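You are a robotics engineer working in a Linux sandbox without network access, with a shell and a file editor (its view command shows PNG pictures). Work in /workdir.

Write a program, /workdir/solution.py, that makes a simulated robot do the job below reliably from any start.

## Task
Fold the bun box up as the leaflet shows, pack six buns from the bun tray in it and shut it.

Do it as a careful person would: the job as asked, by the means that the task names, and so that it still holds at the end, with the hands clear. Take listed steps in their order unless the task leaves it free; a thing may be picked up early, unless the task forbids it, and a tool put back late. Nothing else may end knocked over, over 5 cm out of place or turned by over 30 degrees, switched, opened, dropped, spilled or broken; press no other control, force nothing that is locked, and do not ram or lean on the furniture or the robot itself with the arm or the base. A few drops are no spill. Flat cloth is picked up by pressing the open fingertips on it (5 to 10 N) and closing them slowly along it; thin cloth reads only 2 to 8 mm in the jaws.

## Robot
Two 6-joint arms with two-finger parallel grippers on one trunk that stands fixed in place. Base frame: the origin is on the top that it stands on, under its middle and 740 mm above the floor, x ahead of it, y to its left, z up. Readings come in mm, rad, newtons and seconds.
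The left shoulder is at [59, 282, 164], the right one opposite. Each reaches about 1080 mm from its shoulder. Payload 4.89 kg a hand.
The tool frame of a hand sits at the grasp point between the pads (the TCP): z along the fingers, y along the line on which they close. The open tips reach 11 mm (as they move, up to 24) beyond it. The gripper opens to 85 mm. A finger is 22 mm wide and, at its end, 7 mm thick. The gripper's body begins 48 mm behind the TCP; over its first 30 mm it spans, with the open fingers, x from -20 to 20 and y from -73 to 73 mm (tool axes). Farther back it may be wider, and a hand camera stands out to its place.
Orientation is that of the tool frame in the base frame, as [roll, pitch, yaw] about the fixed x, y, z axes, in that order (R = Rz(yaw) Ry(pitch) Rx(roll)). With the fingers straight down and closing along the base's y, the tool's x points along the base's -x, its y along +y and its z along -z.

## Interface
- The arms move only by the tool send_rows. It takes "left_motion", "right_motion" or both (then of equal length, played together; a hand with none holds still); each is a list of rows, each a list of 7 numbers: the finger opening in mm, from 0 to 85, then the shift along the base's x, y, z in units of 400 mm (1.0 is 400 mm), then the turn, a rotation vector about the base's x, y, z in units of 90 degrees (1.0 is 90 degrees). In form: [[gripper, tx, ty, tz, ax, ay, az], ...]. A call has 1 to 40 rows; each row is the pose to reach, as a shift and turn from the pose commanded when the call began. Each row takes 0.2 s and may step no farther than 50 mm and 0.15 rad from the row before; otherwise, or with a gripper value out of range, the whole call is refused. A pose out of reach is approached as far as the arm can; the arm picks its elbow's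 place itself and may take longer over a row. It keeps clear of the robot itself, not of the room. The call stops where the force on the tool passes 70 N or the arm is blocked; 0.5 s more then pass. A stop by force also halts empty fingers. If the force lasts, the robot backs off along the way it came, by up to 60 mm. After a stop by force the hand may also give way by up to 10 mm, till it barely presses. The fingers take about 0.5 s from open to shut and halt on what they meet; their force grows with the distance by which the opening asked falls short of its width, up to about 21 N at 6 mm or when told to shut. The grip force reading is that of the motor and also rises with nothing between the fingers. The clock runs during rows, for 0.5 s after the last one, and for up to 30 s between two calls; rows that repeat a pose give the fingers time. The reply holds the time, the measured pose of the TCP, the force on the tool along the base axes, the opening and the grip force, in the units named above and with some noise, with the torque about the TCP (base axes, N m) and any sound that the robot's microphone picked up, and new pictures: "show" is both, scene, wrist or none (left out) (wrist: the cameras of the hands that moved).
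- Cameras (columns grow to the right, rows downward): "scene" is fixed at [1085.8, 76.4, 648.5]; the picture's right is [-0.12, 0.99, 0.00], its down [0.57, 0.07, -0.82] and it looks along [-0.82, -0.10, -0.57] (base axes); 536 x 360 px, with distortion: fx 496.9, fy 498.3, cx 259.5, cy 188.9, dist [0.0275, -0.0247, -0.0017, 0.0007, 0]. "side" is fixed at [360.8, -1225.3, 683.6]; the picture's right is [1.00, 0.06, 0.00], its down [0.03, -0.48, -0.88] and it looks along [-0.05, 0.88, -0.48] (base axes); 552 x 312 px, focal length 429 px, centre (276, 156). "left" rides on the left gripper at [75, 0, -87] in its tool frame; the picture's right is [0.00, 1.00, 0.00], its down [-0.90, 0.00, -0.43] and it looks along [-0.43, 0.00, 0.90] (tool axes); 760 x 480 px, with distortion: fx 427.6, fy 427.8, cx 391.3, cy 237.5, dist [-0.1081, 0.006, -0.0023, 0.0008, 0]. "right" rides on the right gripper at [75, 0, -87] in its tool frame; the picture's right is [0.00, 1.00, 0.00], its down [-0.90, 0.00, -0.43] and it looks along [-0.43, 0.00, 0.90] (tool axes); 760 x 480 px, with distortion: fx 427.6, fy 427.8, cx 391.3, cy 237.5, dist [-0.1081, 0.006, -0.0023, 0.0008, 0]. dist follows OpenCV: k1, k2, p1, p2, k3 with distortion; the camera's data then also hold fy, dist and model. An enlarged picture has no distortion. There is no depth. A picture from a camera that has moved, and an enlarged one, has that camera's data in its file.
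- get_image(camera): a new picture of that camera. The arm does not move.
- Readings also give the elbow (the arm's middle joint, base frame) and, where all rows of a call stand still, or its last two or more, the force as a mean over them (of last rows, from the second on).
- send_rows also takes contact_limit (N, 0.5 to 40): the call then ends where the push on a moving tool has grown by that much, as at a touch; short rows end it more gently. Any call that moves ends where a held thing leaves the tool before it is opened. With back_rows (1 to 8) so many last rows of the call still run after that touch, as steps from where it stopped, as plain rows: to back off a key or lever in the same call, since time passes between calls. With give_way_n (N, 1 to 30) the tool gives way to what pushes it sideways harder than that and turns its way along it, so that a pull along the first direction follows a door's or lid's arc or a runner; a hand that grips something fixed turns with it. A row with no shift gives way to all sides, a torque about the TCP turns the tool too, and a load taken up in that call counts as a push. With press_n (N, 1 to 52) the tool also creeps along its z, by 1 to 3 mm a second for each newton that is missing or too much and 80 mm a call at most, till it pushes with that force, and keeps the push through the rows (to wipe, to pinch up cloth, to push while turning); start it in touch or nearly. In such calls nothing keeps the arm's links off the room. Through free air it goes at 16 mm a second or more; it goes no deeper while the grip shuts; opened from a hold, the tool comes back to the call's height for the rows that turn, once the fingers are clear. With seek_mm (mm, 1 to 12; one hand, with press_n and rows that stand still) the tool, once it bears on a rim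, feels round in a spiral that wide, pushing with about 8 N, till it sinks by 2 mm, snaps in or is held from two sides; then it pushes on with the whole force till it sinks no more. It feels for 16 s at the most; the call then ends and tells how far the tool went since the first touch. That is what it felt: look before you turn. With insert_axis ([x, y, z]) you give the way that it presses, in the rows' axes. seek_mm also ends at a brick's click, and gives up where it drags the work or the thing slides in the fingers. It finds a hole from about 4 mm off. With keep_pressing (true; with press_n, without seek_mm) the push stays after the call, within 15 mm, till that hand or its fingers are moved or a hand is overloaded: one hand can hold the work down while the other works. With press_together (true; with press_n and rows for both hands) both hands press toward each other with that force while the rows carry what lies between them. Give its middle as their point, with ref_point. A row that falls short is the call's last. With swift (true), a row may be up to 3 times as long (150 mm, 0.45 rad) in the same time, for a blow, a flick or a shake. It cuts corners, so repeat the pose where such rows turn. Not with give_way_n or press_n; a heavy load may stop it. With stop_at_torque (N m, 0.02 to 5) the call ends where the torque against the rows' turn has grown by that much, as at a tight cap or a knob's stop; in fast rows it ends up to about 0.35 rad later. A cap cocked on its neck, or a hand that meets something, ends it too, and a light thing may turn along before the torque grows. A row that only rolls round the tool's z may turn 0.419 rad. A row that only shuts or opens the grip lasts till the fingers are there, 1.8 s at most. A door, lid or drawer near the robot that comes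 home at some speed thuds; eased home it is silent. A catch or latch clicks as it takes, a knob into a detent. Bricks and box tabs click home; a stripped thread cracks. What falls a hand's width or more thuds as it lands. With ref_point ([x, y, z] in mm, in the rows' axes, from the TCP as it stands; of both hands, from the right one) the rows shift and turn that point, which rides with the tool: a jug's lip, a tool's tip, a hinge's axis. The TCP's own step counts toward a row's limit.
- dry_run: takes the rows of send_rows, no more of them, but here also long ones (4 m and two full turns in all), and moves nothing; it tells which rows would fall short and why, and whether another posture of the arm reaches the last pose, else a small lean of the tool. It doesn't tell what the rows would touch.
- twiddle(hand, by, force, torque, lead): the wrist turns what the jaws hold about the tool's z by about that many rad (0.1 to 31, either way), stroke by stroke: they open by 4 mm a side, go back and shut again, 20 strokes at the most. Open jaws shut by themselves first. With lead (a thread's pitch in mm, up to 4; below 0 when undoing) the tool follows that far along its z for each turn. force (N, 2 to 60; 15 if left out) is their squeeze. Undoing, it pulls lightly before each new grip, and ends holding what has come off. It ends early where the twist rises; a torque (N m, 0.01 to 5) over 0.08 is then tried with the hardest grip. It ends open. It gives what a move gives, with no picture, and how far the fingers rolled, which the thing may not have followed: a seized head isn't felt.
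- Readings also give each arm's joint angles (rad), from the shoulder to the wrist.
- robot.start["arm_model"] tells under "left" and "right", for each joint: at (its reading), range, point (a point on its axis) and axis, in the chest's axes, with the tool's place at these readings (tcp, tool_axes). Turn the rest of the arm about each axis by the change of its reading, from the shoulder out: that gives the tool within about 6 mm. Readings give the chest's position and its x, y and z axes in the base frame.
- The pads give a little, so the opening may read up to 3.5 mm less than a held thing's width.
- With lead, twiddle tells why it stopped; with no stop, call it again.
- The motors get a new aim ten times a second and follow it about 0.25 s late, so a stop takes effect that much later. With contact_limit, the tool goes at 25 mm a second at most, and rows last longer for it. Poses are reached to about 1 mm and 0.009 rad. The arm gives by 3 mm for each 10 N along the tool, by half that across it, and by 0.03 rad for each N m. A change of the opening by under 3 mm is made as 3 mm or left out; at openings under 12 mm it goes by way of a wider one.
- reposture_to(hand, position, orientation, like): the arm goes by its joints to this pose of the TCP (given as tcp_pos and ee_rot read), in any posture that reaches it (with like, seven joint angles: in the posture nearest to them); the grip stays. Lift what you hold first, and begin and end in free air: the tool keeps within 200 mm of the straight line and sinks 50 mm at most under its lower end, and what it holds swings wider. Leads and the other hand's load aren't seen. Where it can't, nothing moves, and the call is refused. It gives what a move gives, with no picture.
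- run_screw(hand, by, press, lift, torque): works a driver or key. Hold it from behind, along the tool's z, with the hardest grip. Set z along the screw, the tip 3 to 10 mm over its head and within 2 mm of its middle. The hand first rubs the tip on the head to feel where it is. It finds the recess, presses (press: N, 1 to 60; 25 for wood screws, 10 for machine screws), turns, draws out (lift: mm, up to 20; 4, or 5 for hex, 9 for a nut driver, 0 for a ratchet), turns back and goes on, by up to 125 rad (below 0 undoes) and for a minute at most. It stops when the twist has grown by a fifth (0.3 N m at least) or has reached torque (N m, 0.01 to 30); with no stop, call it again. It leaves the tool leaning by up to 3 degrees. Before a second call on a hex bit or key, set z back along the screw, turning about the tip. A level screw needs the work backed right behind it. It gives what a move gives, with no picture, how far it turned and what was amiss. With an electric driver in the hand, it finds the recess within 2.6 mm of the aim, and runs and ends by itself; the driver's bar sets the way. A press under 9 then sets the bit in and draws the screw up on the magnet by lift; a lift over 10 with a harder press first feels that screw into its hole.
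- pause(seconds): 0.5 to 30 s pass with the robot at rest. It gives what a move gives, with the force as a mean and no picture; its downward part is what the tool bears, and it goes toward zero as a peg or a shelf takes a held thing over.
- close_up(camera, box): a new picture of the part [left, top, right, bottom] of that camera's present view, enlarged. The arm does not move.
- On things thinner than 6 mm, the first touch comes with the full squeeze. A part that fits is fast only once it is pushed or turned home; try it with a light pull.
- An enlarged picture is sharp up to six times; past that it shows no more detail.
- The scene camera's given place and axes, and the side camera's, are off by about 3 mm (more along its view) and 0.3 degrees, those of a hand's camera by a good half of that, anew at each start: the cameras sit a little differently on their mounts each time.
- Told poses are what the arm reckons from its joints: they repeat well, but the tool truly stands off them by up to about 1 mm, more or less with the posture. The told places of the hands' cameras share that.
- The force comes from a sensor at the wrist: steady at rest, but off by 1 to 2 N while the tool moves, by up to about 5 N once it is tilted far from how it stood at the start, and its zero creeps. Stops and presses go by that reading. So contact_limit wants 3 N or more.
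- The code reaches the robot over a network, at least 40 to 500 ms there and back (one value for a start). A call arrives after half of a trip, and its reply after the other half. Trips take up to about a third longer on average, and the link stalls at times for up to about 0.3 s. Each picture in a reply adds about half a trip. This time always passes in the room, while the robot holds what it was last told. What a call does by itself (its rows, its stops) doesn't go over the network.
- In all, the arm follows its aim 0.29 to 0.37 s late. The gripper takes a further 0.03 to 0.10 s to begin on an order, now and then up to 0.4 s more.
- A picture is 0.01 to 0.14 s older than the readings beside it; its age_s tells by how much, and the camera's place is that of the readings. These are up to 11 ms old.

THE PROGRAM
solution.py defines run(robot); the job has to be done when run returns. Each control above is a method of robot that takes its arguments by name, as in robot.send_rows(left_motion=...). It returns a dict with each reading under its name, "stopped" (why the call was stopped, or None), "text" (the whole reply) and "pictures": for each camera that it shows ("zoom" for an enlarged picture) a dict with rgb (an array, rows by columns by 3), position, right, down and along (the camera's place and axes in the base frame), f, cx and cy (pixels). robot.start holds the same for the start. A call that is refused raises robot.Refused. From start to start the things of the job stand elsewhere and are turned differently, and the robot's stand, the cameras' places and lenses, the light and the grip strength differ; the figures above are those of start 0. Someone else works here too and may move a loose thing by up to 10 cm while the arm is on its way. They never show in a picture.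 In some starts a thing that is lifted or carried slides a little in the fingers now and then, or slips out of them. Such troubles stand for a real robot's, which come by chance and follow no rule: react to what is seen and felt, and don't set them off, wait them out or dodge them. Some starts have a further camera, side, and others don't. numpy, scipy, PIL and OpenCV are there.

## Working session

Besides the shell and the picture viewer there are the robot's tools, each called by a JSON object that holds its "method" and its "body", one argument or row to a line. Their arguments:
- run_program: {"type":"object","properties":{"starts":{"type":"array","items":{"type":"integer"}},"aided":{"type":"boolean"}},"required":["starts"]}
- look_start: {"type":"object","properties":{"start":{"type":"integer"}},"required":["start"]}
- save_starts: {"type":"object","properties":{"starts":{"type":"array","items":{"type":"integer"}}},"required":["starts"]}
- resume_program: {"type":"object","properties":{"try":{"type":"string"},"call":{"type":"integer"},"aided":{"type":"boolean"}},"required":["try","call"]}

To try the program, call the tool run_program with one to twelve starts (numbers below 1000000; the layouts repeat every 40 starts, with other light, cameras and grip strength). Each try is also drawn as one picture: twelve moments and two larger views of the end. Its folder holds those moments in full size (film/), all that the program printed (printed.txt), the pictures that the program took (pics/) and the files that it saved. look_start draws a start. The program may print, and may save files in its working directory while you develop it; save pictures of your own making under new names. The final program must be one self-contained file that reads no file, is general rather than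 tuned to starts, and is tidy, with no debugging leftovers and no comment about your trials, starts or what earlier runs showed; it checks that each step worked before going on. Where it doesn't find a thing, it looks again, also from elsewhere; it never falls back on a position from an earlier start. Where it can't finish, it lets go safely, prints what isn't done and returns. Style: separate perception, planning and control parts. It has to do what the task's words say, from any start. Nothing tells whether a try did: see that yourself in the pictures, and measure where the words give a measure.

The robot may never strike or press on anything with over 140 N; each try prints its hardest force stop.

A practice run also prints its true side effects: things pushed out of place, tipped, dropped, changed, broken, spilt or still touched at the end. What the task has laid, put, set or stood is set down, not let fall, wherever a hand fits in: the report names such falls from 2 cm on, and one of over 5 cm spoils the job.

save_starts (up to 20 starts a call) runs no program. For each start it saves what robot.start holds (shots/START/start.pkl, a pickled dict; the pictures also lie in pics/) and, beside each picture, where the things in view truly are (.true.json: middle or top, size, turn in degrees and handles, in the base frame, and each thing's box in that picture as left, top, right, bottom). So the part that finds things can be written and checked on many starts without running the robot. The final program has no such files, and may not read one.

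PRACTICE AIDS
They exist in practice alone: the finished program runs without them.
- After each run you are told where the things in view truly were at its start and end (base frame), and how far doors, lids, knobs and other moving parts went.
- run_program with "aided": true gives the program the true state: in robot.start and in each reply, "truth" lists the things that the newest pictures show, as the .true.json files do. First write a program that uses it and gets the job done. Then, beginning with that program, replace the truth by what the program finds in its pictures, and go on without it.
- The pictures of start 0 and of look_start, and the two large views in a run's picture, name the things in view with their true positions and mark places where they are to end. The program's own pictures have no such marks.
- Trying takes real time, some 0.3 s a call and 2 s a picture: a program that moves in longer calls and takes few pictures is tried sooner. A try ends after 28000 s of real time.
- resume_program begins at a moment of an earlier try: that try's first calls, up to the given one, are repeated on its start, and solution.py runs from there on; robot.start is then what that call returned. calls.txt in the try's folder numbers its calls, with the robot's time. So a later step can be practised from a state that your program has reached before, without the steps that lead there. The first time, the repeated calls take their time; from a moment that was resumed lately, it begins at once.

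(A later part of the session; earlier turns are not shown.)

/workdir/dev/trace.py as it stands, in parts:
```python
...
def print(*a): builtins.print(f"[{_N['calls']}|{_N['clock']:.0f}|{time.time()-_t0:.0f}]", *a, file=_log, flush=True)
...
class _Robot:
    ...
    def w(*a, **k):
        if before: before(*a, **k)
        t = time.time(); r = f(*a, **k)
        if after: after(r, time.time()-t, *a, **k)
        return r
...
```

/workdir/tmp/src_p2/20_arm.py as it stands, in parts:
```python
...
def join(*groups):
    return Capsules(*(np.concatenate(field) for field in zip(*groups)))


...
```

{"method": "run_program", "body": {
  "starts": [200,205,207,212,202,203,210,221,225,237,220,228],
  "aided": true
}}

```text
start 200: the program ran to its end; ended at 1311 s after 508 calls; force stops 0; side effects: bun broken; picture: runs/055_start200/film.png
truly, at the start (base frame, mm): bun box middle [188.0, -233.0, 2.0], turned 13.0 degrees; bun middle [361.0, 187.0, 18.0], turned -74.0 degrees; bun box inside top [188.0, -231.0, 3.0], turned 13.0 degrees; bun middle [502.0, 44.0, 18.0], turned 85.0 degrees; bun middle [416.0, 16.0, 18.0], turned 18.0 degrees; bun middle [474.0, 130.0, 18.0], turned -141.0 degrees; bun middle [446.0, 215.0, 18.0], turned -7.0 degrees; bun middle [388.0, 102.0, 18.0], turned 152.0 degrees; bun tray middle [431.0, 116.0, 6.0], turned 18.0 degrees; bun box right front ear middle [332.0, -303.0, 2.0], turned to -0.0 degrees (shut 90.0, open 0.0); bun box right side middle [310.0, -205.0, 2.0], turned to 0.0 degrees (shut 90.0, open 0.0); bun box right back ear middle [288.0, -109.0, 2.0], turned to 0.0 degrees (shut 90.0, open 0.0)
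truly, at the end (base frame, mm): bun box middle [291.0, -173.0, 2.0], turned 62.0 degrees; bun middle [236.0, -207.0, 17.0], turned 63.0 degrees; bun box inside top [290.0, -173.0, 3.0], turned 62.0 degrees; bun middle [289.0, -106.0, 17.0], turned 123.0 degrees; bun middle [263.0, -157.0, 17.0], turned 41.0 degrees; bun middle [288.0, -236.0, 17.0], turned -169.0 degrees; bun middle [342.0, -136.0, 17.0], turned -118.0 degrees; bun middle [317.0, -186.0, 17.0], turned -51.0 degrees; bun tray middle [431.0, 116.0, 6.0], turned 18.0 degrees; bun box wall top middle [354.0, -207.0, 53.0], turned to 82.4 degrees (shut 90.0, open 0.0); bun box right front ear middle [386.0, -145.0, 27.0], turned to 89.6 degrees (shut 90.0, open 0.0); bun box front wall middle [357.0, -208.0, 27.0], turned to 89.5 degrees (shut 90.0, open 0.0); bun box inner wall middle [350.0, -205.0, 28.0], turned to 96.7 degrees (shut 90.0, open 0.0); bun box lid flap middle [225.0, -138.0, 186.0], turned to 64.3 degrees (shut 90.0, open 0.0); bun box right side middle [337.0, -86.0, 27.0], turned to 90.7 degrees (shut 90.0, open 0.0); bun box right lid wing middle [263.0, -53.0, 111.0], turned to 92.7 degrees (shut 90.0, open 0.0)
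truly, parts that move: bun box right front ear turns from 90 (shut) to 0 (open) degrees: -0 at the start, -68 to 147.2 on the way, 89.6 at the end; bun box right side turns from 90 (shut) to 0 (open) degrees: 0 at the start, 0 to 157.6 on the way, 90.7 at the end; bun box right back ear turns from 90 (shut) to 0 (open) degrees: 0 at the start, -67.9 to 145 on the way, 87.8 at the end; bun box right lid wing turns from 90 (shut) to 0 (open) degrees: 0 at the start, 0 to 155.5 on the way, 92.7 at the end; bun box front wall turns from 90 (shut) to 0 (open) degrees: -0 at the start, -0 to 90.5 on the way, 89.5 at the end; bun box wall top turns from 90 (shut) to 0 (open) degrees: -0 at the start, -0.1 to 97.5 on the way, 82.4 at the end; bun box inner wall turns from 90 (shut) to 0 (open) degrees: -0 at the start, -0.4 to 108.9 on the way, 96.7 at the end; bun box back wall turns from 90 (shut) to 0 (open) degrees: -0 at the start, -0.6 to 90.7 on the way, 50.4 at the end

start 205: the program ran to its end; ended at 225 s after 129 calls; force stops 0; side effects: none; picture: runs/055_start205/film.png
truly, at the start (base frame, mm): bun box middle [143.0, -253.0, 2.0], turned 41.0 degrees; bun middle [267.0, 19.0, 18.0], turned -15.0 degrees; bun box inside top [142.0, -252.0, 3.0], turned 41.0 degrees; bun middle [315.0, 193.0, 18.0], turned -107.0 degrees; bun middle [402.0, 169.0, 18.0], turned -40.0 degrees; bun middle [291.0, 106.0, 18.0], turned 119.0 degrees; bun middle [354.0, -5.0, 18.0], turned 52.0 degrees; bun middle [378.0, 82.0, 18.0], turned -174.0 degrees; bun box right front ear middle [302.0, -248.0, 2.0], turned to -0.0 degrees (shut 90.0, open 0.0); bun tray middle [334.0, 94.0, 6.0], turned -15.0 degrees; bun box inner wall middle [245.0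, -372.0, 2.0], turned to -0.0 degrees (shut 90.0, open 0.0); bun box wall top middle [227.0, -351.0, 2.0], turned to -0.0 degrees (shut 90.0, open 0.0); bun box front wall middle [208.0, -329.0, 2.0], turned to -0.0 degrees (shut 90.0, open 0.0); bun box right side middle [237.0, -172.0, 2.0], turned to 0.0 degrees (shut 90.0, open 0.0)
truly, at the end (base frame, mm): bun box middle [143.0, -253.0, 2.0], turned 41.0 degrees; bun middle [267.0, 19.0, 18.0], turned -15.0 degrees; bun box inside top [142.0, -252.0, 3.0], turned 41.0 degrees; bun middle [315.0, 193.0, 18.0], turned -107.0 degrees; bun middle [402.0, 169.0, 18.0], turned -40.0 degrees; bun middle [291.0, 106.0, 18.0], turned 119.0 degrees; bun middle [354.0, -5.0, 18.0], turned 52.0 degrees; bun middle [378.0, 82.0, 18.0], turned -174.0 degrees; bun box right front ear middle [302.0, -248.0, 2.0], turned to -0.0 degrees (shut 90.0, open 0.0); bun tray middle [334.0, 94.0, 6.0], turned -15.0 degrees; bun box inner wall middle [245.0, -372.0, 2.0], turned to -0.0 degrees (shut 90.0, open 0.0); bun box wall top middle [227.0, -351.0, 2.0], turned to -0.0 degrees (shut 90.0, open 0.0); bun box front wall middle [208.0, -329.0, 2.0], turned to -0.0 degrees (shut 90.0, open 0.0); bun box right side middle [237.0, -172.0, 2.0], turned to 0.0 degrees (shut 90.0, open 0.0)
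truly, parts that move: bun box right front ear turns from 90 (shut) to 0 (open) degrees: -0 at the start, -0 to -0 on the way, -0 at the end; bun box inner wall turns from 90 (shut) to 0 (open) degrees: -0 at the start, -0 to -0 on the way, -0 at the end; bun box wall top turns from 90 (shut) to 0 (open) degrees: -0 at the start, -0 to -0 on the way, -0 at the end; bun box front wall turns from 90 (shut) to 0 (open) degrees: -0 at the start, -0 to -0 on the way, -0 at the end; bun box right side turns from 90 (shut) to 0 (open) degrees: 0 at the start, 0 to 0 on the way, 0 at the end; bun box right back ear turns from 90 (shut) to 0 (open) degrees: 0 at the start, 0 to 0 on the way, 0 at the end; bun box back wall turns from 90 (shut) to 0 (open) degrees: -0 at the start, -0 to -0 on the way, -0 at the end; bun box left side turns from 90 (shut) to 0 (open) degrees: 0 at the start, 0 to 0 on the way, 0 at the end

start 207: the program ran to its end; ended at 135 s after 44 calls; force stops 0; side effects: none; picture: runs/055_start207/film.png
truly, at the start (base frame, mm): bun box middle [225.0, -55.0, 2.0], turned 27.0 degrees; bun middle [529.0, 257.0, 18.0], turned 172.0 degrees; bun box inside top [224.0, -53.0, 3.0], turned 27.0 degrees; bun middle [516.0, 168.0, 18.0], turned -54.0 degrees; bun middle [440.0, 270.0, 18.0], turned -121.0 degrees; bun middle [503.0, 79.0, 18.0], turned 80.0 degrees; bun middle [427.0, 181.0, 18.0], turned 13.0 degrees; bun middle [414.0, 92.0, 18.0], turned 147.0 degrees; bun box right front ear middle [381.0, -87.0, 2.0], turned to -0.0 degrees (shut 90.0, open 0.0); bun box right side middle [335.0, 2.0, 2.0], turned to 0.0 degrees (shut 90.0, open 0.0); bun tray middle [472.0, 175.0, 6.0], turned 172.0 degrees; bun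 box right back ear middle [290.0, 90.0, 2.0], turned to 0.0 degrees (shut 90.0, open 0.0); bun box front wall middle [270.0, -144.0, 2.0], turned to -0.0 degrees (shut 90.0, open 0.0); bun box wall top middle [284.0, -169.0, 2.0], turned to -0.0 degrees (shut 90.0, open 0.0); bun box inner wall middle [297.0, -195.0, 2.0], turned to -0.0 degrees (shut 90.0, open 0.0)
truly, at the end (base frame, mm): bun box middle [225.0, -55.0, 2.0], turned 27.0 degrees; bun middle [529.0, 257.0, 18.0], turned 172.0 degrees; bun box inside top [224.0, -53.0, 3.0], turned 27.0 degrees; bun middle [516.0, 168.0, 18.0], turned -54.0 degrees; bun middle [440.0, 270.0, 18.0], turned -121.0 degrees; bun middle [503.0, 79.0, 18.0], turned 80.0 degrees; bun middle [427.0, 181.0, 18.0], turned 13.0 degrees; bun middle [414.0, 92.0, 18.0], turned 147.0 degrees; bun box right side middle [335.0, 2.0, 2.0], turned to 0.0 degrees (shut 90.0, open 0.0); bun box right front ear middle [381.0, -87.0, 2.0], turned to -0.0 degrees (shut 90.0, open 0.0); bun box right back ear middle [290.0, 90.0, 2.0], turned to 0.0 degrees (shut 90.0, open 0.0); bun tray middle [472.0, 175.0, 6.0], turned 172.0 degrees; bun box front wall middle [270.0, -144.0, 2.0], turned to -0.0 degrees (shut 90.0, open 0.0); bun box wall top middle [284.0, -169.0, 2.0], turned to -0.0 degrees (shut 90.0, open 0.0); bun box back wall middle [179.0, 34.0, 2.0], turned to -0.0 degrees (shut 90.0, open 0.0); bun box right lid wing middle [235.0, 173.0, 2.0], turned to 0.0 degrees (shut 90.0, open 0.0)
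truly, parts that move: bun box right front ear turns from 90 (shut) to 0 (open) degrees: -0 at the start, -0 to -0 on the way, -0 at the end; bun box right side turns from 90 (shut) to 0 (open) degrees: 0 at the start, 0 to 0 on the way, 0 at the end; bun box right back ear turns from 90 (shut) to 0 (open) degrees: 0 at the start, 0 to 0 on the way, 0 at the end; bun box front wall turns from 90 (shut) to 0 (open) degrees: -0 at the start, -0 to -0 on the way, -0 at the end; bun box wall top turns from 90 (shut) to 0 (open) degrees: -0 at the start, -0 to -0 on the way, -0 at the end; bun box inner wall turns from 90 (shut) to 0 (open) degrees: -0 at the start, -0 to -0 on the way, -0 at the end; bun box right lid wing turns from 90 (shut) to 0 (open) degrees: 0 at the start, 0 to 0 on the way, 0 at the end; bun box back wall turns from 90 (shut) to 0 (open) degrees: -0 at the start, -0 to -0 on the way, -0 at the end

start 212: the program ran to its end; ended at 1151 s after 528 calls; force stops 0; side effects: none; picture: runs/055_start212/film.png
truly, at the start (base frame, mm): bun box middle [109.0, -226.0, 2.0], turned 38.0 degrees; bun middle [260.0, 64.0, 18.0], turned -6.0 degrees; bun box inside top [108.0, -225.0, 3.0], turned 38.0 degrees; bun middle [319.0, 177.0, 18.0], turned 61.0 degrees; bun middle [346.0, 91.0, 18.0], turned 128.0 degrees; bun middle [405.0, 203.0, 18.0], turned -165.0 degrees; bun middle [432.0, 117.0, 18.0], turned -98.0 degrees; bun middle [233.0, 150.0, 18.0], turned -73.0 degrees; bun tray middle [332.0, 134.0, 6.0], turned -73.0 degrees
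truly, at the end (base frame, mm): bun box middle [247.0, -136.0, 2.0], turned -77.0 degrees; bun middle [268.0, -73.0, 17.0], turned -7.0 degrees; bun box inside top [249.0, -135.0, 3.0], turned -77.0 degrees; bun middle [293.0, -186.0, 17.0], turned 99.0 degrees; bun middle [280.0, -130.0, 17.0], turned 30.0 degrees; bun middle [208.0, -88.0, 17.0], turned -103.0 degrees; bun middle [236.0, -199.0, 17.0], turned 103.0 degrees; bun middle [223.0, -140.0, 17.0], turned -166.0 degrees; bun tray middle [332.0, 134.0, 6.0], turned -73.0 degrees; bun box right back ear middle [332.0, -187.0, 27.0], turned to 89.4 degrees (shut 90.0, open 0.0); bun box right lid wing middle [271.0, -226.0, 52.0], turned to 92.6 degrees (shut 90.0, open 0.0); bun box back wall middle [321.0, -118.0, 27.0], turned to 86.1 degrees (shut 90.0, open 0.0); bun box lid middle [257.0, -133.0, 70.0], turned to 78.9 degrees (shut 90.0, open 0.0); bun box right side middle [270.0, -232.0, 27.0], turned to 90.4 degrees (shut 90.0, open 0.0)
truly, parts that move: bun box right front ear turns from 90 (shut) to 0 (open) degrees: -0 at the start, -63.5 to 147.1 on the way, 89.6 at the end; bun box left lid wing turns from 90 (shut) to 0 (open) degrees: 0 at the start, 0 to 155.1 on the way, 92.4 at the end; bun box left back ear turns from 90 (shut) to 0 (open) degrees: 0 at the start, -67.5 to 144.6 on the way, 89.4 at the end; bun box lid flap turns from 90 (shut) to 0 (open) degrees: 0 at the start, 0 to 106.1 on the way, 92.9 at the end; bun box lid turns from 90 (shut) to 0 (open) degrees: 0 at the start, -0.1 to 80 on the way, 78.9 at the end; bun box back wall turns from 90 (shut) to 0 (open) degrees: -0 at the start, -0.6 to 90.6 on the way, 86.1 at the end; bun box left side turns from 90 (shut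) to 0 (open) degrees: 0 at the start, 0 to 157.4 on the way, 89.8 at the end; bun box right lid wing turns from 90 (shut) to 0 (open) degrees: 0 at the start, 0 to 155.5 on the way, 92.6 at the end

start 202: the program ran to its end; ended at 995 s after 408 calls; force stops 0; side effects: none; picture: runs/055_start202/film.png
truly, at the start (base frame, mm): bun box middle [398.0, -159.0, 2.0], turned 87.0 degrees; bun middle [301.0, 208.0, 18.0], turned 84.0 degrees; bun box inside top [396.0, -159.0, 3.0], turned 87.0 degrees; bun middle [221.0, 249.0, 18.0], turned -50.0 degrees; bun middle [423.0, 247.0, 18.0], turned 151.0 degrees; bun middle [343.0, 288.0, 18.0], turned 17.0 degrees; bun middle [381.0, 167.0, 18.0], turned -142.0 degrees; bun middle [263.0, 329.0, 18.0], turned -117.0 degrees; bun box right front ear middle [504.0, -39.0, 2.0], turned to -0.0 degrees (shut 90.0, open 0.0); bun box inner wall middle [555.0, -166.0, 2.0], turned to -0.0 degrees (shut 90.0, open 0.0); bun box wall top middle [526.0, -165.0, 2.0], turned to -0.0 degrees (shut 90.0, open 0.0); bun box front wall middle [498.0, -164.0, 2.0], turned to -0.0 degrees (shut 90.0, open 0.0); bun box right side middle [404.0, -34.0, 2.0], turned to 0.0 degrees (shut 90.0, open 0.0); bun box left front ear middle [492.0, -288.0, 2.0], turned to -0.0 degrees (shut 90.0, open 0.0); bun box right back ear middle [305.0, -30.0, 2.0], turned to 0.0 degrees (shut 90.0, open 0.0); bun box back wall middle [298.0, -154.0, 2.0], turned to -0.0 degrees (shut 90.0, open 0.0)
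truly, at the end (base frame, mm): bun box middle [431.0, -117.0, 2.0], turned 82.0 degrees; bun middle [390.0, -168.0, 17.0], turned 148.0 degrees; bun box inside top [430.0, -116.0, 3.0], turned 82.0 degrees; bun middle [408.0, -52.0, 17.0], turned 78.0 degrees; bun middle [399.0, -110.0, 17.0], turned 84.0 degrees; bun middle [453.0, -176.0, 17.0], turned -38.0 degrees; bun middle [469.0, -63.0, 17.0], turned 151.0 degrees; bun middle [460.0, -122.0, 17.0], turned 172.0 degrees; bun box lid flap middle [360.0, -106.0, 186.0], turned to 62.4 degrees (shut 90.0, open 0.0); bun box wall top middle [502.0, -127.0, 53.0], turned to 84.2 degrees (shut 90.0, open 0.0); bun box right lid wing middle [366.0, -13.0, 111.0], turned to 92.6 degrees (shut 90.0, open 0.0); bun box right front ear middle [512.0, -57.0, 27.0], turned to 89.6 degrees (shut 90.0, open 0.0); bun box front wall middle [505.0, -127.0, 27.0], turned to 89.5 degrees (shut 90.0, open 0.0); bun box inner wall middle [498.0, -126.0, 28.0], turned to 95.0 degrees (shut 90.0, open 0.0); bun box lid middle [333.0, -103.0, 110.0], turned to 45.8 degrees (shut 90.0, open 0.0); bun box right side middle [445.0, -18.0, 27.0], turned to 89.9 degrees (shut 90.0, open 0.0)
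truly, parts that move: bun box right front ear turns from 90 (shut) to 0 (open) degrees: -0 at the start, -68.1 to 141.7 on the way, 89.6 at the end; bun box inner wall turns from 90 (shut) to 0 (open) degrees: -0 at the start, -0.2 to 108.7 on the way, 95 at the end; bun box wall top turns from 90 (shut) to 0 (open) degrees: -0 at the start, -0.4 to 97.2 on the way, 84.2 at the end; bun box front wall turns from 90 (shut) to 0 (open) degrees: -0 at the start, -0.1 to 90.5 on the way, 89.5 at the end; bun box right side turns from 90 (shut) to 0 (open) degrees: 0 at the start, 0 to 157.6 on the way, 89.9 at the end; bun box left front ear turns from 90 (shut) to 0 (open) degrees: -0 at the start, -70 to 144.4 on the way, 89.6 at the end; bun box right back ear turns from 90 (shut) to 0 (open) degrees: 0 at the start, -68.1 to 144.1 on the way, 87.1 at the end; bun box back wall turns from 90 (shut) to 0 (open) degrees: -0 at the start, -0.7 to 90.6 on the way, 50.4 at the end

start 203: the program ran to its end; ended at 997 s after 538 calls; force stops 0; side effects: none; picture: runs/055_start203/film.png
truly, at the start (base frame, mm): bun box middle [81.0, -184.0, 2.0], turned 24.0 degrees; bun middle [475.0, 178.0, 18.0], turned 156.0 degrees; bun box inside top [81.0, -182.0, 3.0], turned 24.0 degrees; bun middle [393.0, 215.0, 18.0], turned -137.0 degrees; bun middle [438.0, 96.0, 18.0], turned -70.0 degrees; bun middle [356.0, 133.0, 18.0], turned -3.0 degrees; bun middle [400.0, 14.0, 18.0], turned 64.0 degrees; bun middle [318.0, 52.0, 18.0], turned 131.0 degrees; bun tray middle [397.0, 115.0, 6.0], turned 156.0 degrees; bun box right front ear middle [235.0, -226.0, 2.0], turned to -0.0 degrees (shut 90.0, open 0.0); bun box right side middle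 [196.0, -134.0, 2.0], turned to 0.0 degrees (shut 90.0, open 0.0)
truly, at the end (base frame, mm): bun box middle [226.0, -135.0, 2.0], turned -137.0 degrees; bun middle [287.0, -121.0, 17.0], turned 27.0 degrees; bun box inside top [227.0, -137.0, 3.0], turned -137.0 degrees; bun middle [203.0, -200.0, 17.0], turned 6.0 degrees; bun middle [244.0, -162.0, 17.0], turned -17.0 degrees; bun middle [250.0, -82.0, 17.0], turned -130.0 degrees; bun middle [165.0, -160.0, 17.0], turned -121.0 degrees; bun middle [493.0, 190.0, 18.0], turned 159.0 degrees; bun box left lid wing middle [391.0, -176.0, 103.0], turned to 91.6 degrees (shut 90.0, open 0.0); bun box lid flap middle [355.0, -275.0, 164.0], turned to 52.8 degrees (shut 90.0, open 0.0); bun box lid middle [331.0, -249.0, 89.0], turned to 13.9 degrees (shut 90.0, open 0.0); bun tray middle [420.0, 123.0, 6.0], turned 159.0 degrees; bun box left back ear middle [327.0, -141.0, 27.0], turned to 85.6 degrees (shut 90.0, open 0.0); bun box left side middle [298.0, -68.0, 27.0], turned to 89.5 degrees (shut 90.0, open 0.0); bun box back wall middle [289.0, -204.0, 18.0], turned to 39.1 degrees (shut 90.0, open 0.0); bun box right lid wing middle [253.0, -303.0, 103.0], turned to 91.4 degrees (shut 90.0, open 0.0)
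truly, parts that move: bun box right front ear turns from 90 (shut) to 0 (open) degrees: -0 at the start, -65.9 to 144.6 on the way, 89.6 at the end; bun box right side turns from 90 (shut) to 0 (open) degrees: 0 at the start, 0 to 156.9 on the way, 89.9 at the end; bun box right lid wing turns from 90 (shut) to 0 (open) degrees: 0 at the start, 0 to 154.3 on the way, 91.4 at the end; bun box right back ear turns from 90 (shut) to 0 (open) degrees: 0 at the start, -65.9 to 148.3 on the way, 88.4 at the end; bun box front wall turns from 90 (shut) to 0 (open) degrees: -0 at the start, -0 to 90.5 on the way, 89.5 at the end; bun box wall top turns from 90 (shut) to 0 (open) degrees: -0 at the start, -0.1 to 97.3 on the way, 83 at the end; bun box back wall turns from 90 (shut) to 0 (open) degrees: -0 at the start, -0.4 to 39.1 on the way, 39.1 at the end; bun box left side turns from 90 (shut) to 0 (open) degrees: 0 at the start, 0 to 157.5 on the way, 89.5 at the end

start 210: the program ran to its end; ended at 1311 s after 468 calls; force stops 0; side effects: none; picture: runs/055_start210/film.png
truly, at the start (base frame, mm): bun box middle [143.0, -176.0, 2.0], turned 38.0 degrees; bun middle [346.0, 119.0, 18.0], turned 12.0 degrees; bun box inside top [142.0, -175.0, 3.0], turned 38.0 degrees; bun middle [299.0, 43.0, 18.0], turned 79.0 degrees; bun middle [376.0, -4.0, 18.0], turned -147.0 degrees; bun middle [222.0, 90.0, 18.0], turned -55.0 degrees; bun middle [423.0, 72.0, 18.0], turned 146.0 degrees; bun middle [270.0, 166.0, 18.0], turned -122.0 degrees; bun tray middle [323.0, 81.0, 6.0], turned -122.0 degrees; bun box right front ear middle [302.0, -179.0, 2.0], turned to -0.0 degrees (shut 90.0, open 0.0); bun box right side middle [241.0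, -100.0, 2.0], turned to 0.0 degrees (shut 90.0, open 0.0)
truly, at the end (base frame, mm): bun box middle [132.0, -161.0, 2.0], turned -101.0 degrees; bun middle [175.0, -114.0, 17.0], turned 39.0 degrees; bun middle [154.0, -228.0, 17.0], turned -33.0 degrees; bun middle [165.0, -170.0, 17.0], turned 139.0 degrees; bun middle [117.0, -102.0, 17.0], turned -29.0 degrees; bun middle [97.0, -216.0, 17.0], turned 169.0 degrees; bun middle [107.0, -159.0, 17.0], turned 79.0 degrees; bun tray middle [323.0, 81.0, 6.0], turned -122.0 degrees; bun box left back ear middle [216.0, -106.0, 27.0], turned to 89.5 degrees (shut 90.0, open 0.0); bun box back wall middle [206.0, -176.0, 27.0], turned to 87.7 degrees (shut 90.0, open 0.0)
truly, parts that move: bun box right front ear turns from 90 (shut) to 0 (open) degrees: -0 at the start, -68.8 to 146.8 on the way, 89.6 at the end; bun box right side turns from 90 (shut) to 0 (open) degrees: 0 at the start, 0 to 157.8 on the way, 90.3 at the end; bun box inner wall turns from 90 (shut) to 0 (open) degrees: -0 at the start, -0 to 109.1 on the way, 91.1 at the end; bun box wall top turns from 90 (shut) to 0 (open) degrees: -0 at the start, -0 to 97.3 on the way, 88.1 at the end; bun box front wall turns from 90 (shut) to 0 (open) degrees: -0 at the start, -0 to 90.4 on the way, 89.4 at the end; bun box right back ear turns from 90 (shut) to 0 (open) degrees: 0 at the start, -68.8 to 146.5 on the way, 89.5 at the end; bun box right lid wing turns from 90 (shut) to 0 (open) degrees: 0 at the start, 0 to 155.7 on the way, 93 at the end; bun box back wall turns from 90 (shut) to 0 (open) degrees: -0 at the start, -0.3 to 90.5 on the way, 87.7 at the end

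start 221: the program ran to its end; ended at 53 s after 20 calls; force stops 0; side effects: none; picture: runs/055_start221/film.png
truly, at the start (base frame, mm): bun box middle [267.0, -155.0, 2.0], turned 34.0 degrees; bun middle [499.0, 47.0, 18.0], turned 49.0 degrees; bun box inside top [266.0, -154.0, 3.0], turned 34.0 degrees; bun middle [526.0, 133.0, 18.0], turned -177.0 degrees; bun middle [441.0, 161.0, 18.0], turned 116.0 degrees; bun middle [468.0, 246.0, 18.0], turned -110.0 degrees; bun middle [554.0, 219.0, 18.0], turned -43.0 degrees; bun middle [413.0, 75.0, 18.0], turned -18.0 degrees; bun tray middle [483.0, 147.0, 6.0], turned -18.0 degrees; bun box right front ear middle [426.0, -168.0, 2.0], turned to -0.0 degrees (shut 90.0, open 0.0); bun box right side middle [370.0, -85.0, 2.0], turned to 0.0 degrees (shut 90.0, open 0.0); bun box inner wall middle [355.0, -285.0, 2.0], turned to -0.0 degrees (shut 90.0, open 0.0); bun box wall top middle [339.0, -262.0, 2.0], turned to -0.0 degrees (shut 90.0, open 0.0); bun box front wall middle [323.0, -238.0, 2.0], turned to -0.0 degrees (shut 90.0, open 0.0); spelt name plate middle [824.0, 654.0, 28.0], turned 45.0 degrees; wheat name plate middle [785.0, 693.0, 28.0], turned 45.0 degrees
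truly, at the end (base frame, mm): bun box middle [267.0, -155.0, 2.0], turned 34.0 degrees; bun middle [499.0, 47.0, 18.0], turned 49.0 degrees; bun box inside top [266.0, -154.0, 3.0], turned 34.0 degrees; bun middle [526.0, 133.0, 18.0], turned -177.0 degrees; bun middle [441.0, 161.0, 18.0], turned 116.0 degrees; bun middle [468.0, 246.0, 18.0], turned -110.0 degrees; bun middle [554.0, 219.0, 18.0], turned -43.0 degrees; bun middle [413.0, 75.0, 18.0], turned -18.0 degrees; bun box right side middle [370.0, -85.0, 2.0], turned to 0.0 degrees (shut 90.0, open 0.0); bun box right back ear middle [314.0, -3.0, 2.0], turned to 0.0 degrees (shut 90.0, open 0.0); bun box right front ear middle [426.0, -168.0, 2.0], turned to -0.0 degrees (shut 90.0, open 0.0); bun tray middle [483.0, 147.0, 6.0], turned -18.0 degrees; bun box right lid wing middle [250.0, 72.0, 2.0], turned to 0.0 degrees (shut 90.0, open 0.0); bun box back wall middle [211.0, -73.0, 2.0], turned to -0.0 degrees (shut 90.0, open 0.0); bun box front wall middle [323.0, -238.0, 2.0], turned to -0.0 degrees (shut 90.0, open 0.0); bun box wall top middle [339.0, -262.0, 2.0], turned to -0.0 degrees (shut 90.0, open 0.0)
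truly, parts that move: bun box right front ear turns from 90 (shut) to 0 (open) degrees: -0 at the start, -0 to -0 on the way, -0 at the end; bun box right side turns from 90 (shut) to 0 (open) degrees: 0 at the start, 0 to 0 on the way, 0 at the end; bun box inner wall turns from 90 (shut) to 0 (open) degrees: -0 at the start, -0 to -0 on the way, -0 at the end; bun box wall top turns from 90 (shut) to 0 (open) degrees: -0 at the start, -0 to -0 on the way, -0 at the end; bun box front wall turns from 90 (shut) to 0 (open) degrees: -0 at the start, -0 to -0 on the way, -0 at the end; bun box right back ear turns from 90 (shut) to 0 (open) degrees: 0 at the start, 0 to 0 on the way, 0 at the end; bun box right lid wing turns from 90 (shut) to 0 (open) degrees: 0 at the start, 0 to 0 on the way, 0 at the end; bun box back wall turns from 90 (shut) to 0 (open) degrees: -0 at the start, -0 to -0 on the way, -0 at the end

start 225: the program ran to its end; ended at 93 s after 29 calls; force stops 0; side effects: none; picture: runs/055_start225/film.png
truly, at the start (base frame, mm): bun box middle [183.0, -227.0, 2.0], turned -63.0 degrees; bun middle [285.0, -523.0, 18.0], turned -33.0 degrees; bun box inside top [184.0, -226.0, 3.0], turned -63.0 degrees; bun middle [462.0, -555.0, 18.0], turned -125.0 degrees; bun middle [478.0, -467.0, 18.0], turned 168.0 degrees; bun middle [374.0, -539.0, 18.0], turned 101.0 degrees; bun middle [390.0, -451.0, 18.0], turned 34.0 degrees; bun middle [301.0, -434.0, 18.0], turned -100.0 degrees; bun box leaflet middle [593.0, -2.0, 133.0], turned -52.0 degrees; bun box lid flap middle [437.0, -99.0, 2.0], turned to 0.0 degrees (shut 90.0, open 0.0); bun box lid middle [356.0, -140.0, 2.0], turned to 0.0 degrees (shut 90.0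, open 0.0); bun box left lid wing middle [308.0, -37.0, 2.0], turned to 0.0 degrees (shut 90.0, open 0.0); bun box right lid wing middle [410.0, -240.0, 2.0], turned to 0.0 degrees (shut 90.0, open 0.0); bun box back wall middle [272.0, -182.0, 2.0], turned to -0.0 degrees (shut 90.0, open 0.0); bun box left back ear middle [215.0, -71.0, 2.0], turned to 0.0 degrees (shut 90.0, open 0.0); bun box right back ear middle [327.0, -294.0, 2.0], turned to 0.0 degrees (shut 90.0, open 0.0)
truly, at the end (base frame, mm): bun box middle [183.0, -227.0, 2.0], turned -63.0 degrees; bun middle [285.0, -523.0, 18.0], turned -33.0 degrees; bun box inside top [184.0, -226.0, 3.0], turned -63.0 degrees; bun middle [462.0, -555.0, 18.0], turned -125.0 degrees; bun middle [478.0, -467.0, 18.0], turned 168.0 degrees; bun middle [374.0, -539.0, 18.0], turned 101.0 degrees; bun middle [390.0, -451.0, 18.0], turned 34.0 degrees; bun middle [301.0, -434.0, 18.0], turned -100.0 degrees; bun box left lid wing middle [308.0, -37.0, 2.0], turned to 0.0 degrees (shut 90.0, open 0.0); bun box left back ear middle [215.0, -71.0, 2.0], turned to 0.0 degrees (shut 90.0, open 0.0); bun box lid middle [356.0, -140.0, 2.0], turned to 0.0 degrees (shut 90.0, open 0.0); bun box lid flap middle [437.0, -99.0, 2.0], turned to 0.0 degrees (shut 90.0, open 0.0); bun box leaflet middle [593.0, -2.0, 133.0], turned -52.0 degrees; bun box left side middle [127.0, -116.0, 2.0], turned to 0.0 degrees (shut 90.0, open 0.0); bun box back wall middle [272.0, -182.0, 2.0], turned to -0.0 degrees (shut 90.0, open 0.0)
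truly, parts that move: bun box lid flap turns from 90 (shut) to 0 (open) degrees: 0 at the start, 0 to 0 on the way, 0 at the end; bun box lid turns from 90 (shut) to 0 (open) degrees: 0 at the start, 0 to 0 on the way, 0 at the end; bun box left lid wing turns from 90 (shut) to 0 (open) degrees: 0 at the start, 0 to 0 on the way, 0 at the end; bun box right lid wing turns from 90 (shut) to 0 (open) degrees: 0 at the start, 0 to 0 on the way, 0 at the end; bun box back wall turns from 90 (shut) to 0 (open) degrees: -0 at the start, -0 to -0 on the way, -0 at the end; bun box left back ear turns from 90 (shut) to 0 (open) degrees: 0 at the start, 0 to 0 on the way, 0 at the end; bun box right back ear turns from 90 (shut) to 0 (open) degrees: 0 at the start, 0 to 0 on the way, 0 at the end; bun box left side turns from 90 (shut) to 0 (open) degrees: 0 at the start, 0 to 0 on the way, 0 at the end

start 237: the program ran to its end; ended at 55 s after 21 calls; force stops 0; side effects: none; picture: runs/055_start237/film.png
truly, at the start (base frame, mm): bun box middle [13.0, 164.0, 2.0], turned -93.0 degrees; bun middle [269.0, -124.0, 18.0], turned 167.0 degrees; bun box inside top [14.0, 164.0, 3.0], turned -93.0 degrees; bun middle [195.0, -227.0, 18.0], turned -126.0 degrees; bun middle [106.0, -242.0, 18.0], turned 8.0 degrees; bun middle [180.0, -139.0, 18.0], turned -59.0 degrees; bun middle [91.0, -154.0, 18.0], turned 75.0 degrees; bun middle [284.0, -213.0, 18.0], turned 100.0 degrees; bun box leaflet middle [534.0, 75.0, 133.0], turned -90.0 degrees; bun box lid flap middle [296.0, 147.0, 2.0], turned to 0.0 degrees (shut 90.0, open 0.0); bun box right lid wing middle [203.0, 38.0, 2.0], turned to 0.0 degrees (shut 90.0, open 0.0); wheat starter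 jar middle [405.0, -845.0, 49.0], turned -90.0 degrees; bun box lid middle [206.0, 152.0, 2.0], turned to -0.0 degrees (shut 90.0, open 0.0); rye starter jar middle [310.0, -845.0, 49.0], turned -90.0 degrees; bun tray middle [188.0, -183.0, 6.0], turned 100.0 degrees; wheat name plate middle [235.0, -845.0, 28.0], turned -90.0 degrees
truly, at the end (base frame, mm): bun box middle [13.0, 164.0, 2.0], turned -93.0 degrees; bun middle [269.0, -124.0, 18.0], turned 167.0 degrees; bun box inside top [14.0, 164.0, 3.0], turned -93.0 degrees; bun middle [195.0, -227.0, 18.0], turned -126.0 degrees; bun middle [106.0, -242.0, 18.0], turned 8.0 degrees; bun middle [180.0, -139.0, 18.0], turned -59.0 degrees; bun middle [91.0, -154.0, 18.0], turned 75.0 degrees; bun middle [284.0, -213.0, 18.0], turned 100.0 degrees; bun box right lid wing middle [203.0, 38.0, 2.0], turned to 0.0 degrees (shut 90.0, open 0.0); bun box lid flap middle [296.0, 147.0, 2.0], turned to 0.0 degrees (shut 90.0, open 0.0); bun box leaflet middle [534.0, 75.0, 133.0], turned -90.0 degrees; bun box lid middle [206.0, 152.0, 2.0], turned to -0.0 degrees (shut 90.0, open 0.0); bun box right back ear middle [104.0, 34.0, 2.0], turned to 0.0 degrees (shut 90.0, open 0.0); bun box back wall middle [112.0, 158.0, 2.0], turned to -0.0 degrees (shut 90.0, open 0.0); bun tray middle [188.0, -183.0, 6.0], turned 100.0 degrees; bun box left lid wing middle [216.0, 266.0, 2.0], turned to 0.0 degrees (shut 90.0, open 0.0)
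truly, parts that move: bun box lid flap turns from 90 (shut) to 0 (open) degrees: 0 at the start, 0 to 0 on the way, 0 at the end; bun box right lid wing turns from 90 (shut) to 0 (open) degrees: 0 at the start, 0 to 0 on the way, 0 at the end; bun box lid turns from 90 (shut) to 0 (open) degrees: -0 at the start, -0 to -0 on the way, -0 at the end; bun box right back ear turns from 90 (shut) to 0 (open) degrees: 0 at the start, 0 to 0 on the way, 0 at the end; bun box left lid wing turns from 90 (shut) to 0 (open) degrees: 0 at the start, 0 to 0 on the way, 0 at the end; bun box back wall turns from 90 (shut) to 0 (open) degrees: -0 at the start, -0 to -0 on the way, -0 at the end

start 220: the program ran to its end; ended at 672 s after 301 calls; force stops 0; side effects: none; picture: runs/055_start220/film.png
truly, at the start (base frame, mm): bun box middle [110.0, -238.0, 2.0], turned 41.0 degrees; bun middle [222.0, -23.0, 18.0], turned 147.0 degrees; bun box inside top [109.0, -237.0, 3.0], turned 41.0 degrees; bun middle [335.0, 143.0, 18.0], turned 172.0 degrees; bun middle [323.0, 54.0, 18.0], turned -54.0 degrees; bun middle [234.0, 66.0, 18.0], turned 13.0 degrees; bun middle [312.0, -35.0, 18.0], turned 80.0 degrees; bun middle [246.0, 155.0, 18.0], turned -121.0 degrees; bun tray middle [279.0, 60.0, 6.0], turned 172.0 degrees
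truly, at the end (base frame, mm): bun box middle [9.0, -210.0, 2.0], turned -106.0 degrees; bun middle [222.0, -23.0, 18.0], turned 147.0 degrees; bun box inside top [11.0, -210.0, 3.0], turned -106.0 degrees; bun middle [335.0, 143.0, 18.0], turned 172.0 degrees; bun middle [323.0, 54.0, 18.0], turned -54.0 degrees; bun middle [234.0, 66.0, 18.0], turned 13.0 degrees; bun middle [312.0, -35.0, 18.0], turned 80.0 degrees; bun middle [246.0, 155.0, 18.0], turned -121.0 degrees; bun box left lid wing middle [230.0, -153.0, 2.0], turned to 0.4 degrees (shut 90.0, open 0.0); bun box left back ear middle [99.0, -162.0, 26.0], turned to 83.9 degrees (shut 90.0, open 0.0); bun box lid flap middle [274.0, -284.0, 19.0], turned to 53.8 degrees (shut 90.0, open 0.0); bun box lid middle [196.0, -262.0, 2.0], turned to 0.0 degrees (shut 90.0, open 0.0); bun tray middle [279.0, 60.0, 6.0], turned 172.0 degrees; bun box back wall middle [105.0, -236.0, 2.0], turned to -0.0 degrees (shut 90.0, open 0.0); bun box left side middle [36.0, -115.0, 27.0], turned to 91.5 degrees (shut 90.0, open 0.0); bun box right back ear middle [60.0, -296.0, 26.0], turned to 86.8 degrees (shut 90.0, open 0.0)
truly, parts that move: bun box back wall turns from 90 (shut) to 0 (open) degrees: -0 at the start, -0.6 to 0.5 on the way, -0 at the end; bun box left side turns from 90 (shut) to 0 (open) degrees: 0 at the start, 0 to 156.8 on the way, 91.5 at the end; bun box front wall turns from 90 (shut) to 0 (open) degrees: -0 at the start, -0 to 90.5 on the way, 89.5 at the end; bun box right side turns from 90 (shut) to 0 (open) degrees: 0 at the start, 0 to 157.7 on the way, 90.1 at the end; bun box left back ear turns from 90 (shut) to 0 (open) degrees: 0 at the start, -65.4 to 141.8 on the way, 83.9 at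 the end; bun box right back ear turns from 90 (shut) to 0 (open) degrees: 0 at the start, -68.3 to 146.4 on the way, 86.8 at the end; bun box wall top turns from 90 (shut) to 0 (open) degrees: -0 at the start, -0 to 97.1 on the way, 81.5 at the end; bun box lid turns from 90 (shut) to 0 (open) degrees: 0 at the start, -0.1 to 0.2 on the way, 0 at the end

start 228: the program ran to its end; ended at 319 s after 102 calls; force stops 0; side effects: none; picture: runs/055_start228/film.png
truly, at the start (base frame, mm): bun box middle [91.0, -153.0, 2.0], turned 22.0 degrees; bun middle [317.0, 31.0, 18.0], turned 5.0 degrees; bun box inside top [90.0, -151.0, 3.0], turned 22.0 degrees; bun middle [391.0, 218.0, 18.0], turned -20.0 degrees; bun middle [302.0, 210.0, 18.0], turned -87.0 degrees; bun middle [399.0, 129.0, 18.0], turned -154.0 degrees; bun middle [407.0, 39.0, 18.0], turned 72.0 degrees; bun middle [309.0, 121.0, 18.0], turned 139.0 degrees; wheat name plate middle [714.0, 622.0, 28.0], turned 45.0 degrees; spelt name plate middle [753.0, 583.0, 28.0], turned 45.0 degrees; rye starter jar middle [661.0, 675.0, 49.0], turned 45.0 degrees; wheat starter jar middle [594.0, 742.0, 49.0], turned 45.0 degrees; parts board middle [700.0, 707.0, 10.0], turned 45.0 degrees; barley name plate middle [785.0, 693.0, 28.0], turned 45.0 degrees; spelt starter jar middle [732.0, 746.0, 49.0], turned 45.0 degrees; bun tray middle [354.0, 125.0, 6.0], turned 5.0 degrees
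truly, at the end (base frame, mm): bun box middle [91.0, -153.0, 2.0], turned 22.0 degrees; bun middle [317.0, 31.0, 18.0], turned 5.0 degrees; bun box inside top [90.0, -151.0, 3.0], turned 22.0 degrees; bun middle [391.0, 218.0, 18.0], turned -20.0 degrees; bun middle [302.0, 210.0, 18.0], turned -87.0 degrees; bun middle [399.0, 129.0, 18.0], turned -154.0 degrees; bun middle [407.0, 39.0, 18.0], turned 72.0 degrees; bun middle [309.0, 121.0, 18.0], turned 139.0 degrees; bun box leaflet middle [-233.0, 134.0, 133.0], turned 42.0 degrees; wheat name plate middle [714.0, 622.0, 28.0], turned 45.0 degrees; spelt name plate middle [753.0, 583.0, 28.0], turned 45.0 degrees; rye starter jar middle [661.0, 675.0, 49.0], turned 45.0 degrees; bun box lid flap middle [-15.0, 111.0, 2.0], turned to 0.0 degrees (shut 90.0, open 0.0); wheat starter jar middle [594.0, 742.0, 49.0], turned 45.0 degrees; bun box left lid wing middle [-88.0, -12.0, 2.0], turned to 0.0 degrees (shut 90.0, open 0.0); parts board middle [700.0, 707.0, 10.0], turned 45.0 degrees
truly, parts that move: bun box right front ear turns from 90 (shut) to 0 (open) degrees: -0 at the start, -0 to -0 on the way, -0 at the end; bun box right side turns from 90 (shut) to 0 (open) degrees: 0 at the start, 0 to 0 on the way, 0 at the end; bun box right back ear turns from 90 (shut) to 0 (open) degrees: 0 at the start, 0 to 0 on the way, 0 at the end; bun box back wall turns from 90 (shut) to 0 (open) degrees: -0 at the start, -0 to -0 on the way, -0 at the end; bun box lid turns from 90 (shut) to 0 (open) degrees: 0 at the start, 0 to 0 on the way, 0 at the end; bun box left back ear turns from 90 (shut) to 0 (open) degrees: 0 at the start, 0 to 0 on the way, 0 at the end; bun box right lid wing turns from 90 (shut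) to 0 (open) degrees: 0 at the start, 0 to 0 on the way, 0 at the end; bun box left side turns from 90 (shut) to 0 (open) degrees: 0 at the start, 0 to 0 on the way, 0 at the end
```

```bash
cd /workdir; ./sum 055 | cut -c1-330
```

```text
Traceback (most recent call last):
  File "/workdir/./sum", line 10, in <module>
    out.append((c,'>'*k+''.join(w[0] for w in n[1].split())+(n[1][-3] if 'wing' in n[1] else n[1][1] if ' ' not in n[1] else '')+'-'+n[2][0]))
                                              ~^^^
TypeError: 'NoneType' object is not subscriptable
```

```bash
cd /workdir && sed -i "s/t.startswith('PLAN')/t.startswith('PLAN ')/" sum && ./sum 055 | cut -c1-330
```

```text
== 055_start200 [508|1310|2042] END LEAF@13 rw-r@34 
  !left hand: out of reach. @35
  rw-l@39 >l lw-r@74 rbe-l@95 >l rfe-r@126 >l lbe-r@156 >l lfe-r@186 fr-l@204 rwi-l@232 fl-r@254 >l lwi-r@286 >l ba-r@320 >l bu-l@352 bu-l@366 bu-l@380 bu-l@395 bu-l@409 bu-l@423 >l li-r@453 LEAF@485
== 055_start202 [408|995|1611] END lw-r@11 rw-l@39 lfe-l@63 rbe-l@80 rfe-l@97 >l lbe-r@128 fr-l@145 rwi-l@176 lwi-r@198 fl-r@219 >l ba-r@251 bu-l@271 bu-l@286 bu-l@300 bu-l@314 bu-r@329 bu-r@345 >l li-l@377
== 055_start203 [538|997|1707] END >r lw-r@23 >r rw-r@58 >r lfe-r@93 >r lbe-l@124 >r rbe-r@155 rfe-l@173 >r fr-r@203 rwi-l@231 >r lwi-r@266 >r fl-r@301 >r ba-r@336 bu-r@355 
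  !bun has been moved. @358
  bu-r@373 bu-r@387 bu-r@401 bu-r@416 bu-r@430 
  !no bun is within reach. @444
  
  !no bun is within reach. @457
  
  !no bun is within reach. @472
  
  ... 8 troubles
== 055_start205 [129|225|574] END 
  !no hand can take leaflet. @13
  
  !no hand can take leaflet. @28
  
  !no hand can take leaflet. @43
  
  !no hand can take leaflet. @58
  
  ... 13 troubles
== 055_start207 [44|135|449] END LEAF@13 rw-l@35 
  !left hand: out of reach. @37
  
  !left hand: out of reach. @38
  
  !left hand: out of reach. @39
  
  !left hand: out of reach. @40
  
  ... 8 troubles
== 055_start210 [468|1311|1986] END rw-l@11 >r lw-r@46 >l lbe-r@79 rbe-l@97 >l rfe-l@131 >l lfe-r@164 >r fr-r@196 fl-l@225 >r lwi-l@258 rwi-r@279 >r ba-r@316 bu-l@336 bu-l@354 bu-l@370 bu-l@384 bu-l@398 bu-l@413 li-r@434
== 055_start212 [528|1151|1952] END LEAF@13 
  !right hand: out of reach. @19
  rw-l@33 
  !right hand: out of reach. @36
  rw-l@40 >l lw-r@73 >l lbe-r@106 rfe-l@124 >l rbe-l@154 >l lfe-r@184 >l fr-r@214 fl-l@248 >r rwi-r@280 >r lwi-l@313 >l ba-l@350 bu-l@369 bu-l@384 bu-l@398 bu-l@412 bu-l@428 >l bu-r@456 li-r@475 LEAF@506 
  !right hand: out of reach. @512
 
== 055_start220 [301|672|1614] END >l 
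  !box does not look as it should. @16
  rw-l@21 >l lw-r@57 >r rbe-r@92 >r lfe-l@123 >r rfe-l@153 >r lbe-l@185 >r fr-r@216 >r fl-r@258 >r lwi-l@292 
  !right hand: out of reach. @294
  
  !left hand: out of reach. @295
  
  !left hand: out of reach. @296
  
  ... 9 troubles
== 055_start221 [20|53|356] END rw-l@11 
  !left hand: out of reach. @13
  
  !left hand: out of reach. @14
  
  !left hand: out of reach. @15
  
  !left hand: out of reach. @16
  
  ... 8 troubles
== 055_start225 [29|10|519] END 
  !there is no room for next step. @11
  
  !there is no room for next step. @14
  
  !there is no room for next step. @17
  
  !there is no room for next step. @20
  
  ... 8 troubles
== 055_start228 [102|270|661] END LEAF@13 
  !a finger met leaflet. @19
  LEAF@36 
  !right hand: out of reach. @40
  LEAF@58 
  !right hand: out of reach. @62
  LEAF@81 
  !right hand: out of reach. @84
  
  ... 14 troubles
== 055_start237 [21|54|419] END 
  !Giving up: box, tray and leaflet are not all to be seen. Not done: left wall, right wall, left front ear, left @21
 
```

```bash
cd /workdir && cat > sum <<'E'
#!/usr/bin/env python3
"""./sum RUN : digest of each start's log"""
import sys,glob,re,itertools
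for d in sorted(glob.glob(f'/workdir/runs/{sys.argv[1]}*')):
    L=open(d+'/log.txt').read().split('\n');out=[]
    for l in L:
        m=re.match(r'\[(\d+)\|(\d+)\|(\d+)\] (.*)',l);c,t=(m[1],m[4]) if m else ('',l)
        if t.startswith('PLAN '):
            n=re.match(r'PLAN (.*) (left|right) cost',t)
            out.append((c,''.join(w[0] for w in n[1].split())+(n[1][-3] if 'wing' in n[1] else n[1][1] if ' ' not in n[1] else '')+n[2][0].upper()))
        elif t.startswith('CARRY'): out.append(('','>'+t[6]))
        elif t.startswith('LGRIP'): out.append((c,'LEAF'))
        elif re.match('Trying|Giving|Not tid|Not done|DRY|.*Error|  File',t): out.append((c,'['+t.replace('Trying again: ','').replace('the ','').split('. Not done')[0][:90]+']'))
    s=[]
    for n,g in itertools.groupby(out,key=lambda x:x[1]):
        g=list(g);s.append(n+(f'x{len(g)}' if len(g)>1 else '')+('@'+g[0][0] if g[0][0] and (n[0] in '[L' or n[:2] in('ba','bu','li') or len(sys.argv)>2) else ''))
    print('==',d.split('/')[-1][4:],L[-2][:25],' '.join(s)[:900])
E
for s in 207 221 200 212 220 228; do echo == $s; grep -n "out of reach" runs/055_start$s/log.txt | grep -v Trying | head -3 | cut -c1-420; done
```

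```text
== 207
34:[37|129|443]    hover_over/travel l 8 [184.4 -18.8 189.7] F [0.4, 0.1, 0.6] O [0.5, -2.2, -4.8] g 0.0 15.8  left hand out of reach, approached as far as the arm can: row 5 (row 5: the arm would meet the other arm; short by 11.0 mm and 0.087 rad)
36:[38|130|444]    let_go/lift l 3 [184.4 -18.6 191.6] F [0.2, 0.1, -0.1] O [0.7, -2.1, -4.8] g 0.0 16.2  left hand out of reach, approached as far as the arm can: row 1 (row 1: the arm would meet the other arm; short by 4.0 mm and 0.0 rad)
38:[39|131|445]    let_go/lift l 3 [184.5 -18.6 191.6] F [0.1, -0.1, 0.1] O [0.6, -2.1, -4.9] g 0.0 16.5  left hand out of reach, approached as far as the arm can: row 1 (row 1: the arm would meet the other arm; short by 6.0 mm and 0.0 rad)
== 221
13:[13|46|349]    hover_over/travel l 6 [186.7  12.1 184.4] F [-0.1, 0.2, 0.6] O [-2.2, 0.5, -2.7] g 0.0 27.2  left hand out of reach, approached as far as the arm can: row 3 (row 3: the arm would meet the other arm; short by 8.0 mm and 0.052 rad)
15:[14|47|350]    let_go/lift l 3 [186.8  12.2 184.6] F [0.1, 0.6, 0.7] O [-2.5, 0.5, -2.7] g 0.0 27.1  left hand out of reach, approached as far as the arm can: row 1 (row 1: the arm would meet the other arm; short by 6.0 mm and 0.0 rad)
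17:[15|48|351]    let_go/lift l 3 [186.8  12.2 184.6] F [0.1, 0.3, 0.7] O [-2.5, 0.5, -2.7] g 0.0 27.0  left hand out of reach, approached as far as the arm can: row 1 (row 1: the arm would meet the other arm; short by 6.0 mm and 0.0 rad)
== 200
32:[35|136|492]    hover_over/travel l 21 [-19.5  45.6 130.9] F [-0.9, 0.7, 0.3] O [-2.0, -0.5, 0.3] g 0.0 23.9  left hand out of reach, approached as far as the arm can: row 19 (row 19: the arm would meet the other arm; short by 14.0 mm and 0.035 rad)
== 212
20:[19|62|152]    leave_edge/grip r 3 [-306.   542.3  268.1] F [0.4, 0.5, -2.0] O [-0.2, 0.4, 0.1] g 65.6 0.0  right hand out of reach, approached as far as the arm can: row 1 (row 1: the arm can't take that pose from this posture; short by 0.0 mm and 0.052 rad)
35:[36|126|483]    hover_over/travel r 40 [117.3 -64.7 425.9] F [-0.3, -0.1, 0.1] O [-0.4, 0.9, 0.2] g 0.0 35.1  right hand out of reach, approached as far as the arm can: row 15 (row 15: the arm would meet the other arm; short by 6.0 mm and 0.035 rad)
465:[512|1120|1926]    leave_edge/grip r 3 [-353.6 -598.2  268.3] F [1.6, -0.1, -2.0] O [0.3, -0.2, 0.2] g 66.3 0.1  right hand out of reach, approached as far as the arm can: row 1 (row 1: the arm can't take that pose from this posture; short by 0.0 mm and 0.052 rad)
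== 220
256:[294|666|1608]    hover_over/travel r 30 [-68.  134.  349.1] F [-1.1, -0.3, -0.3] O [0.8, 0.9, 0.3] g 0.0 32.5  right hand out of reach, approached as far as the arm can: row 29 (row 29: the arm would meet the other arm; short by 23.0 mm and 0.122 rad)
258:[295|667|1609]    let_go/lift l 3 [-158.1  220.6  175.7] F [0.6, 0.7, 0.3] O [-1.0, -0.1, -0.5] g 0.0 32.3  left hand out of reach, approached as far as the arm can: row 1 (row 1: the arm would meet the other arm; short by 5.0 mm and 0.0 rad)
260:[296|668|1610]    let_go/lift l 3 [-158.1  220.6  175.6] F [0.6, 0.5, 0.3] O [-1.3, -0.3, -0.3] g 0.0 32.7  left hand out of reach, approached as far as the arm can: row 1 (row 1: the arm would meet the other arm; short by 6.0 mm and 0.0 rad)
== 228
18:[17|65|238]    slide_leaflet/take_edge r 18 [-185.5  435.7  271.1] F [-0.2, 0.6, 2.6] O [-0.5, -0.2, -0.4] g 66.0 0.0 stopped in row 18 (right hand): TOUCH right hand out of reach, approached as far as the arm can: row 18 (row 18: the arm would meet the robot's body; short by 4.0 mm and 0.0 rad)
38:[40|127|329]    slide_leaflet/take_edge r 17 [-185.6  435.5  302.2] F [-0.2, 0.4, 2.0] O [-0.2, -0.3, -0.3] g 66.0 0.1  right hand out of reach, approached as far as the arm can: row 10 (row 10: the arm would meet the robot's body; short by 7.0 mm and 0.0 rad)
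57:[62|198|420]    slide_leaflet/take_edge r 17 [-185.5  435.   294.2] F [-0.2, 0.2, 2.5] O [-0.5, 0.0, -0.1] g 66.0 0.0  right hand out of reach, approached as far as the arm can: row 11 (row 11: the arm would meet the robot's body; short by 4.0 mm and 0.0 rad)
```

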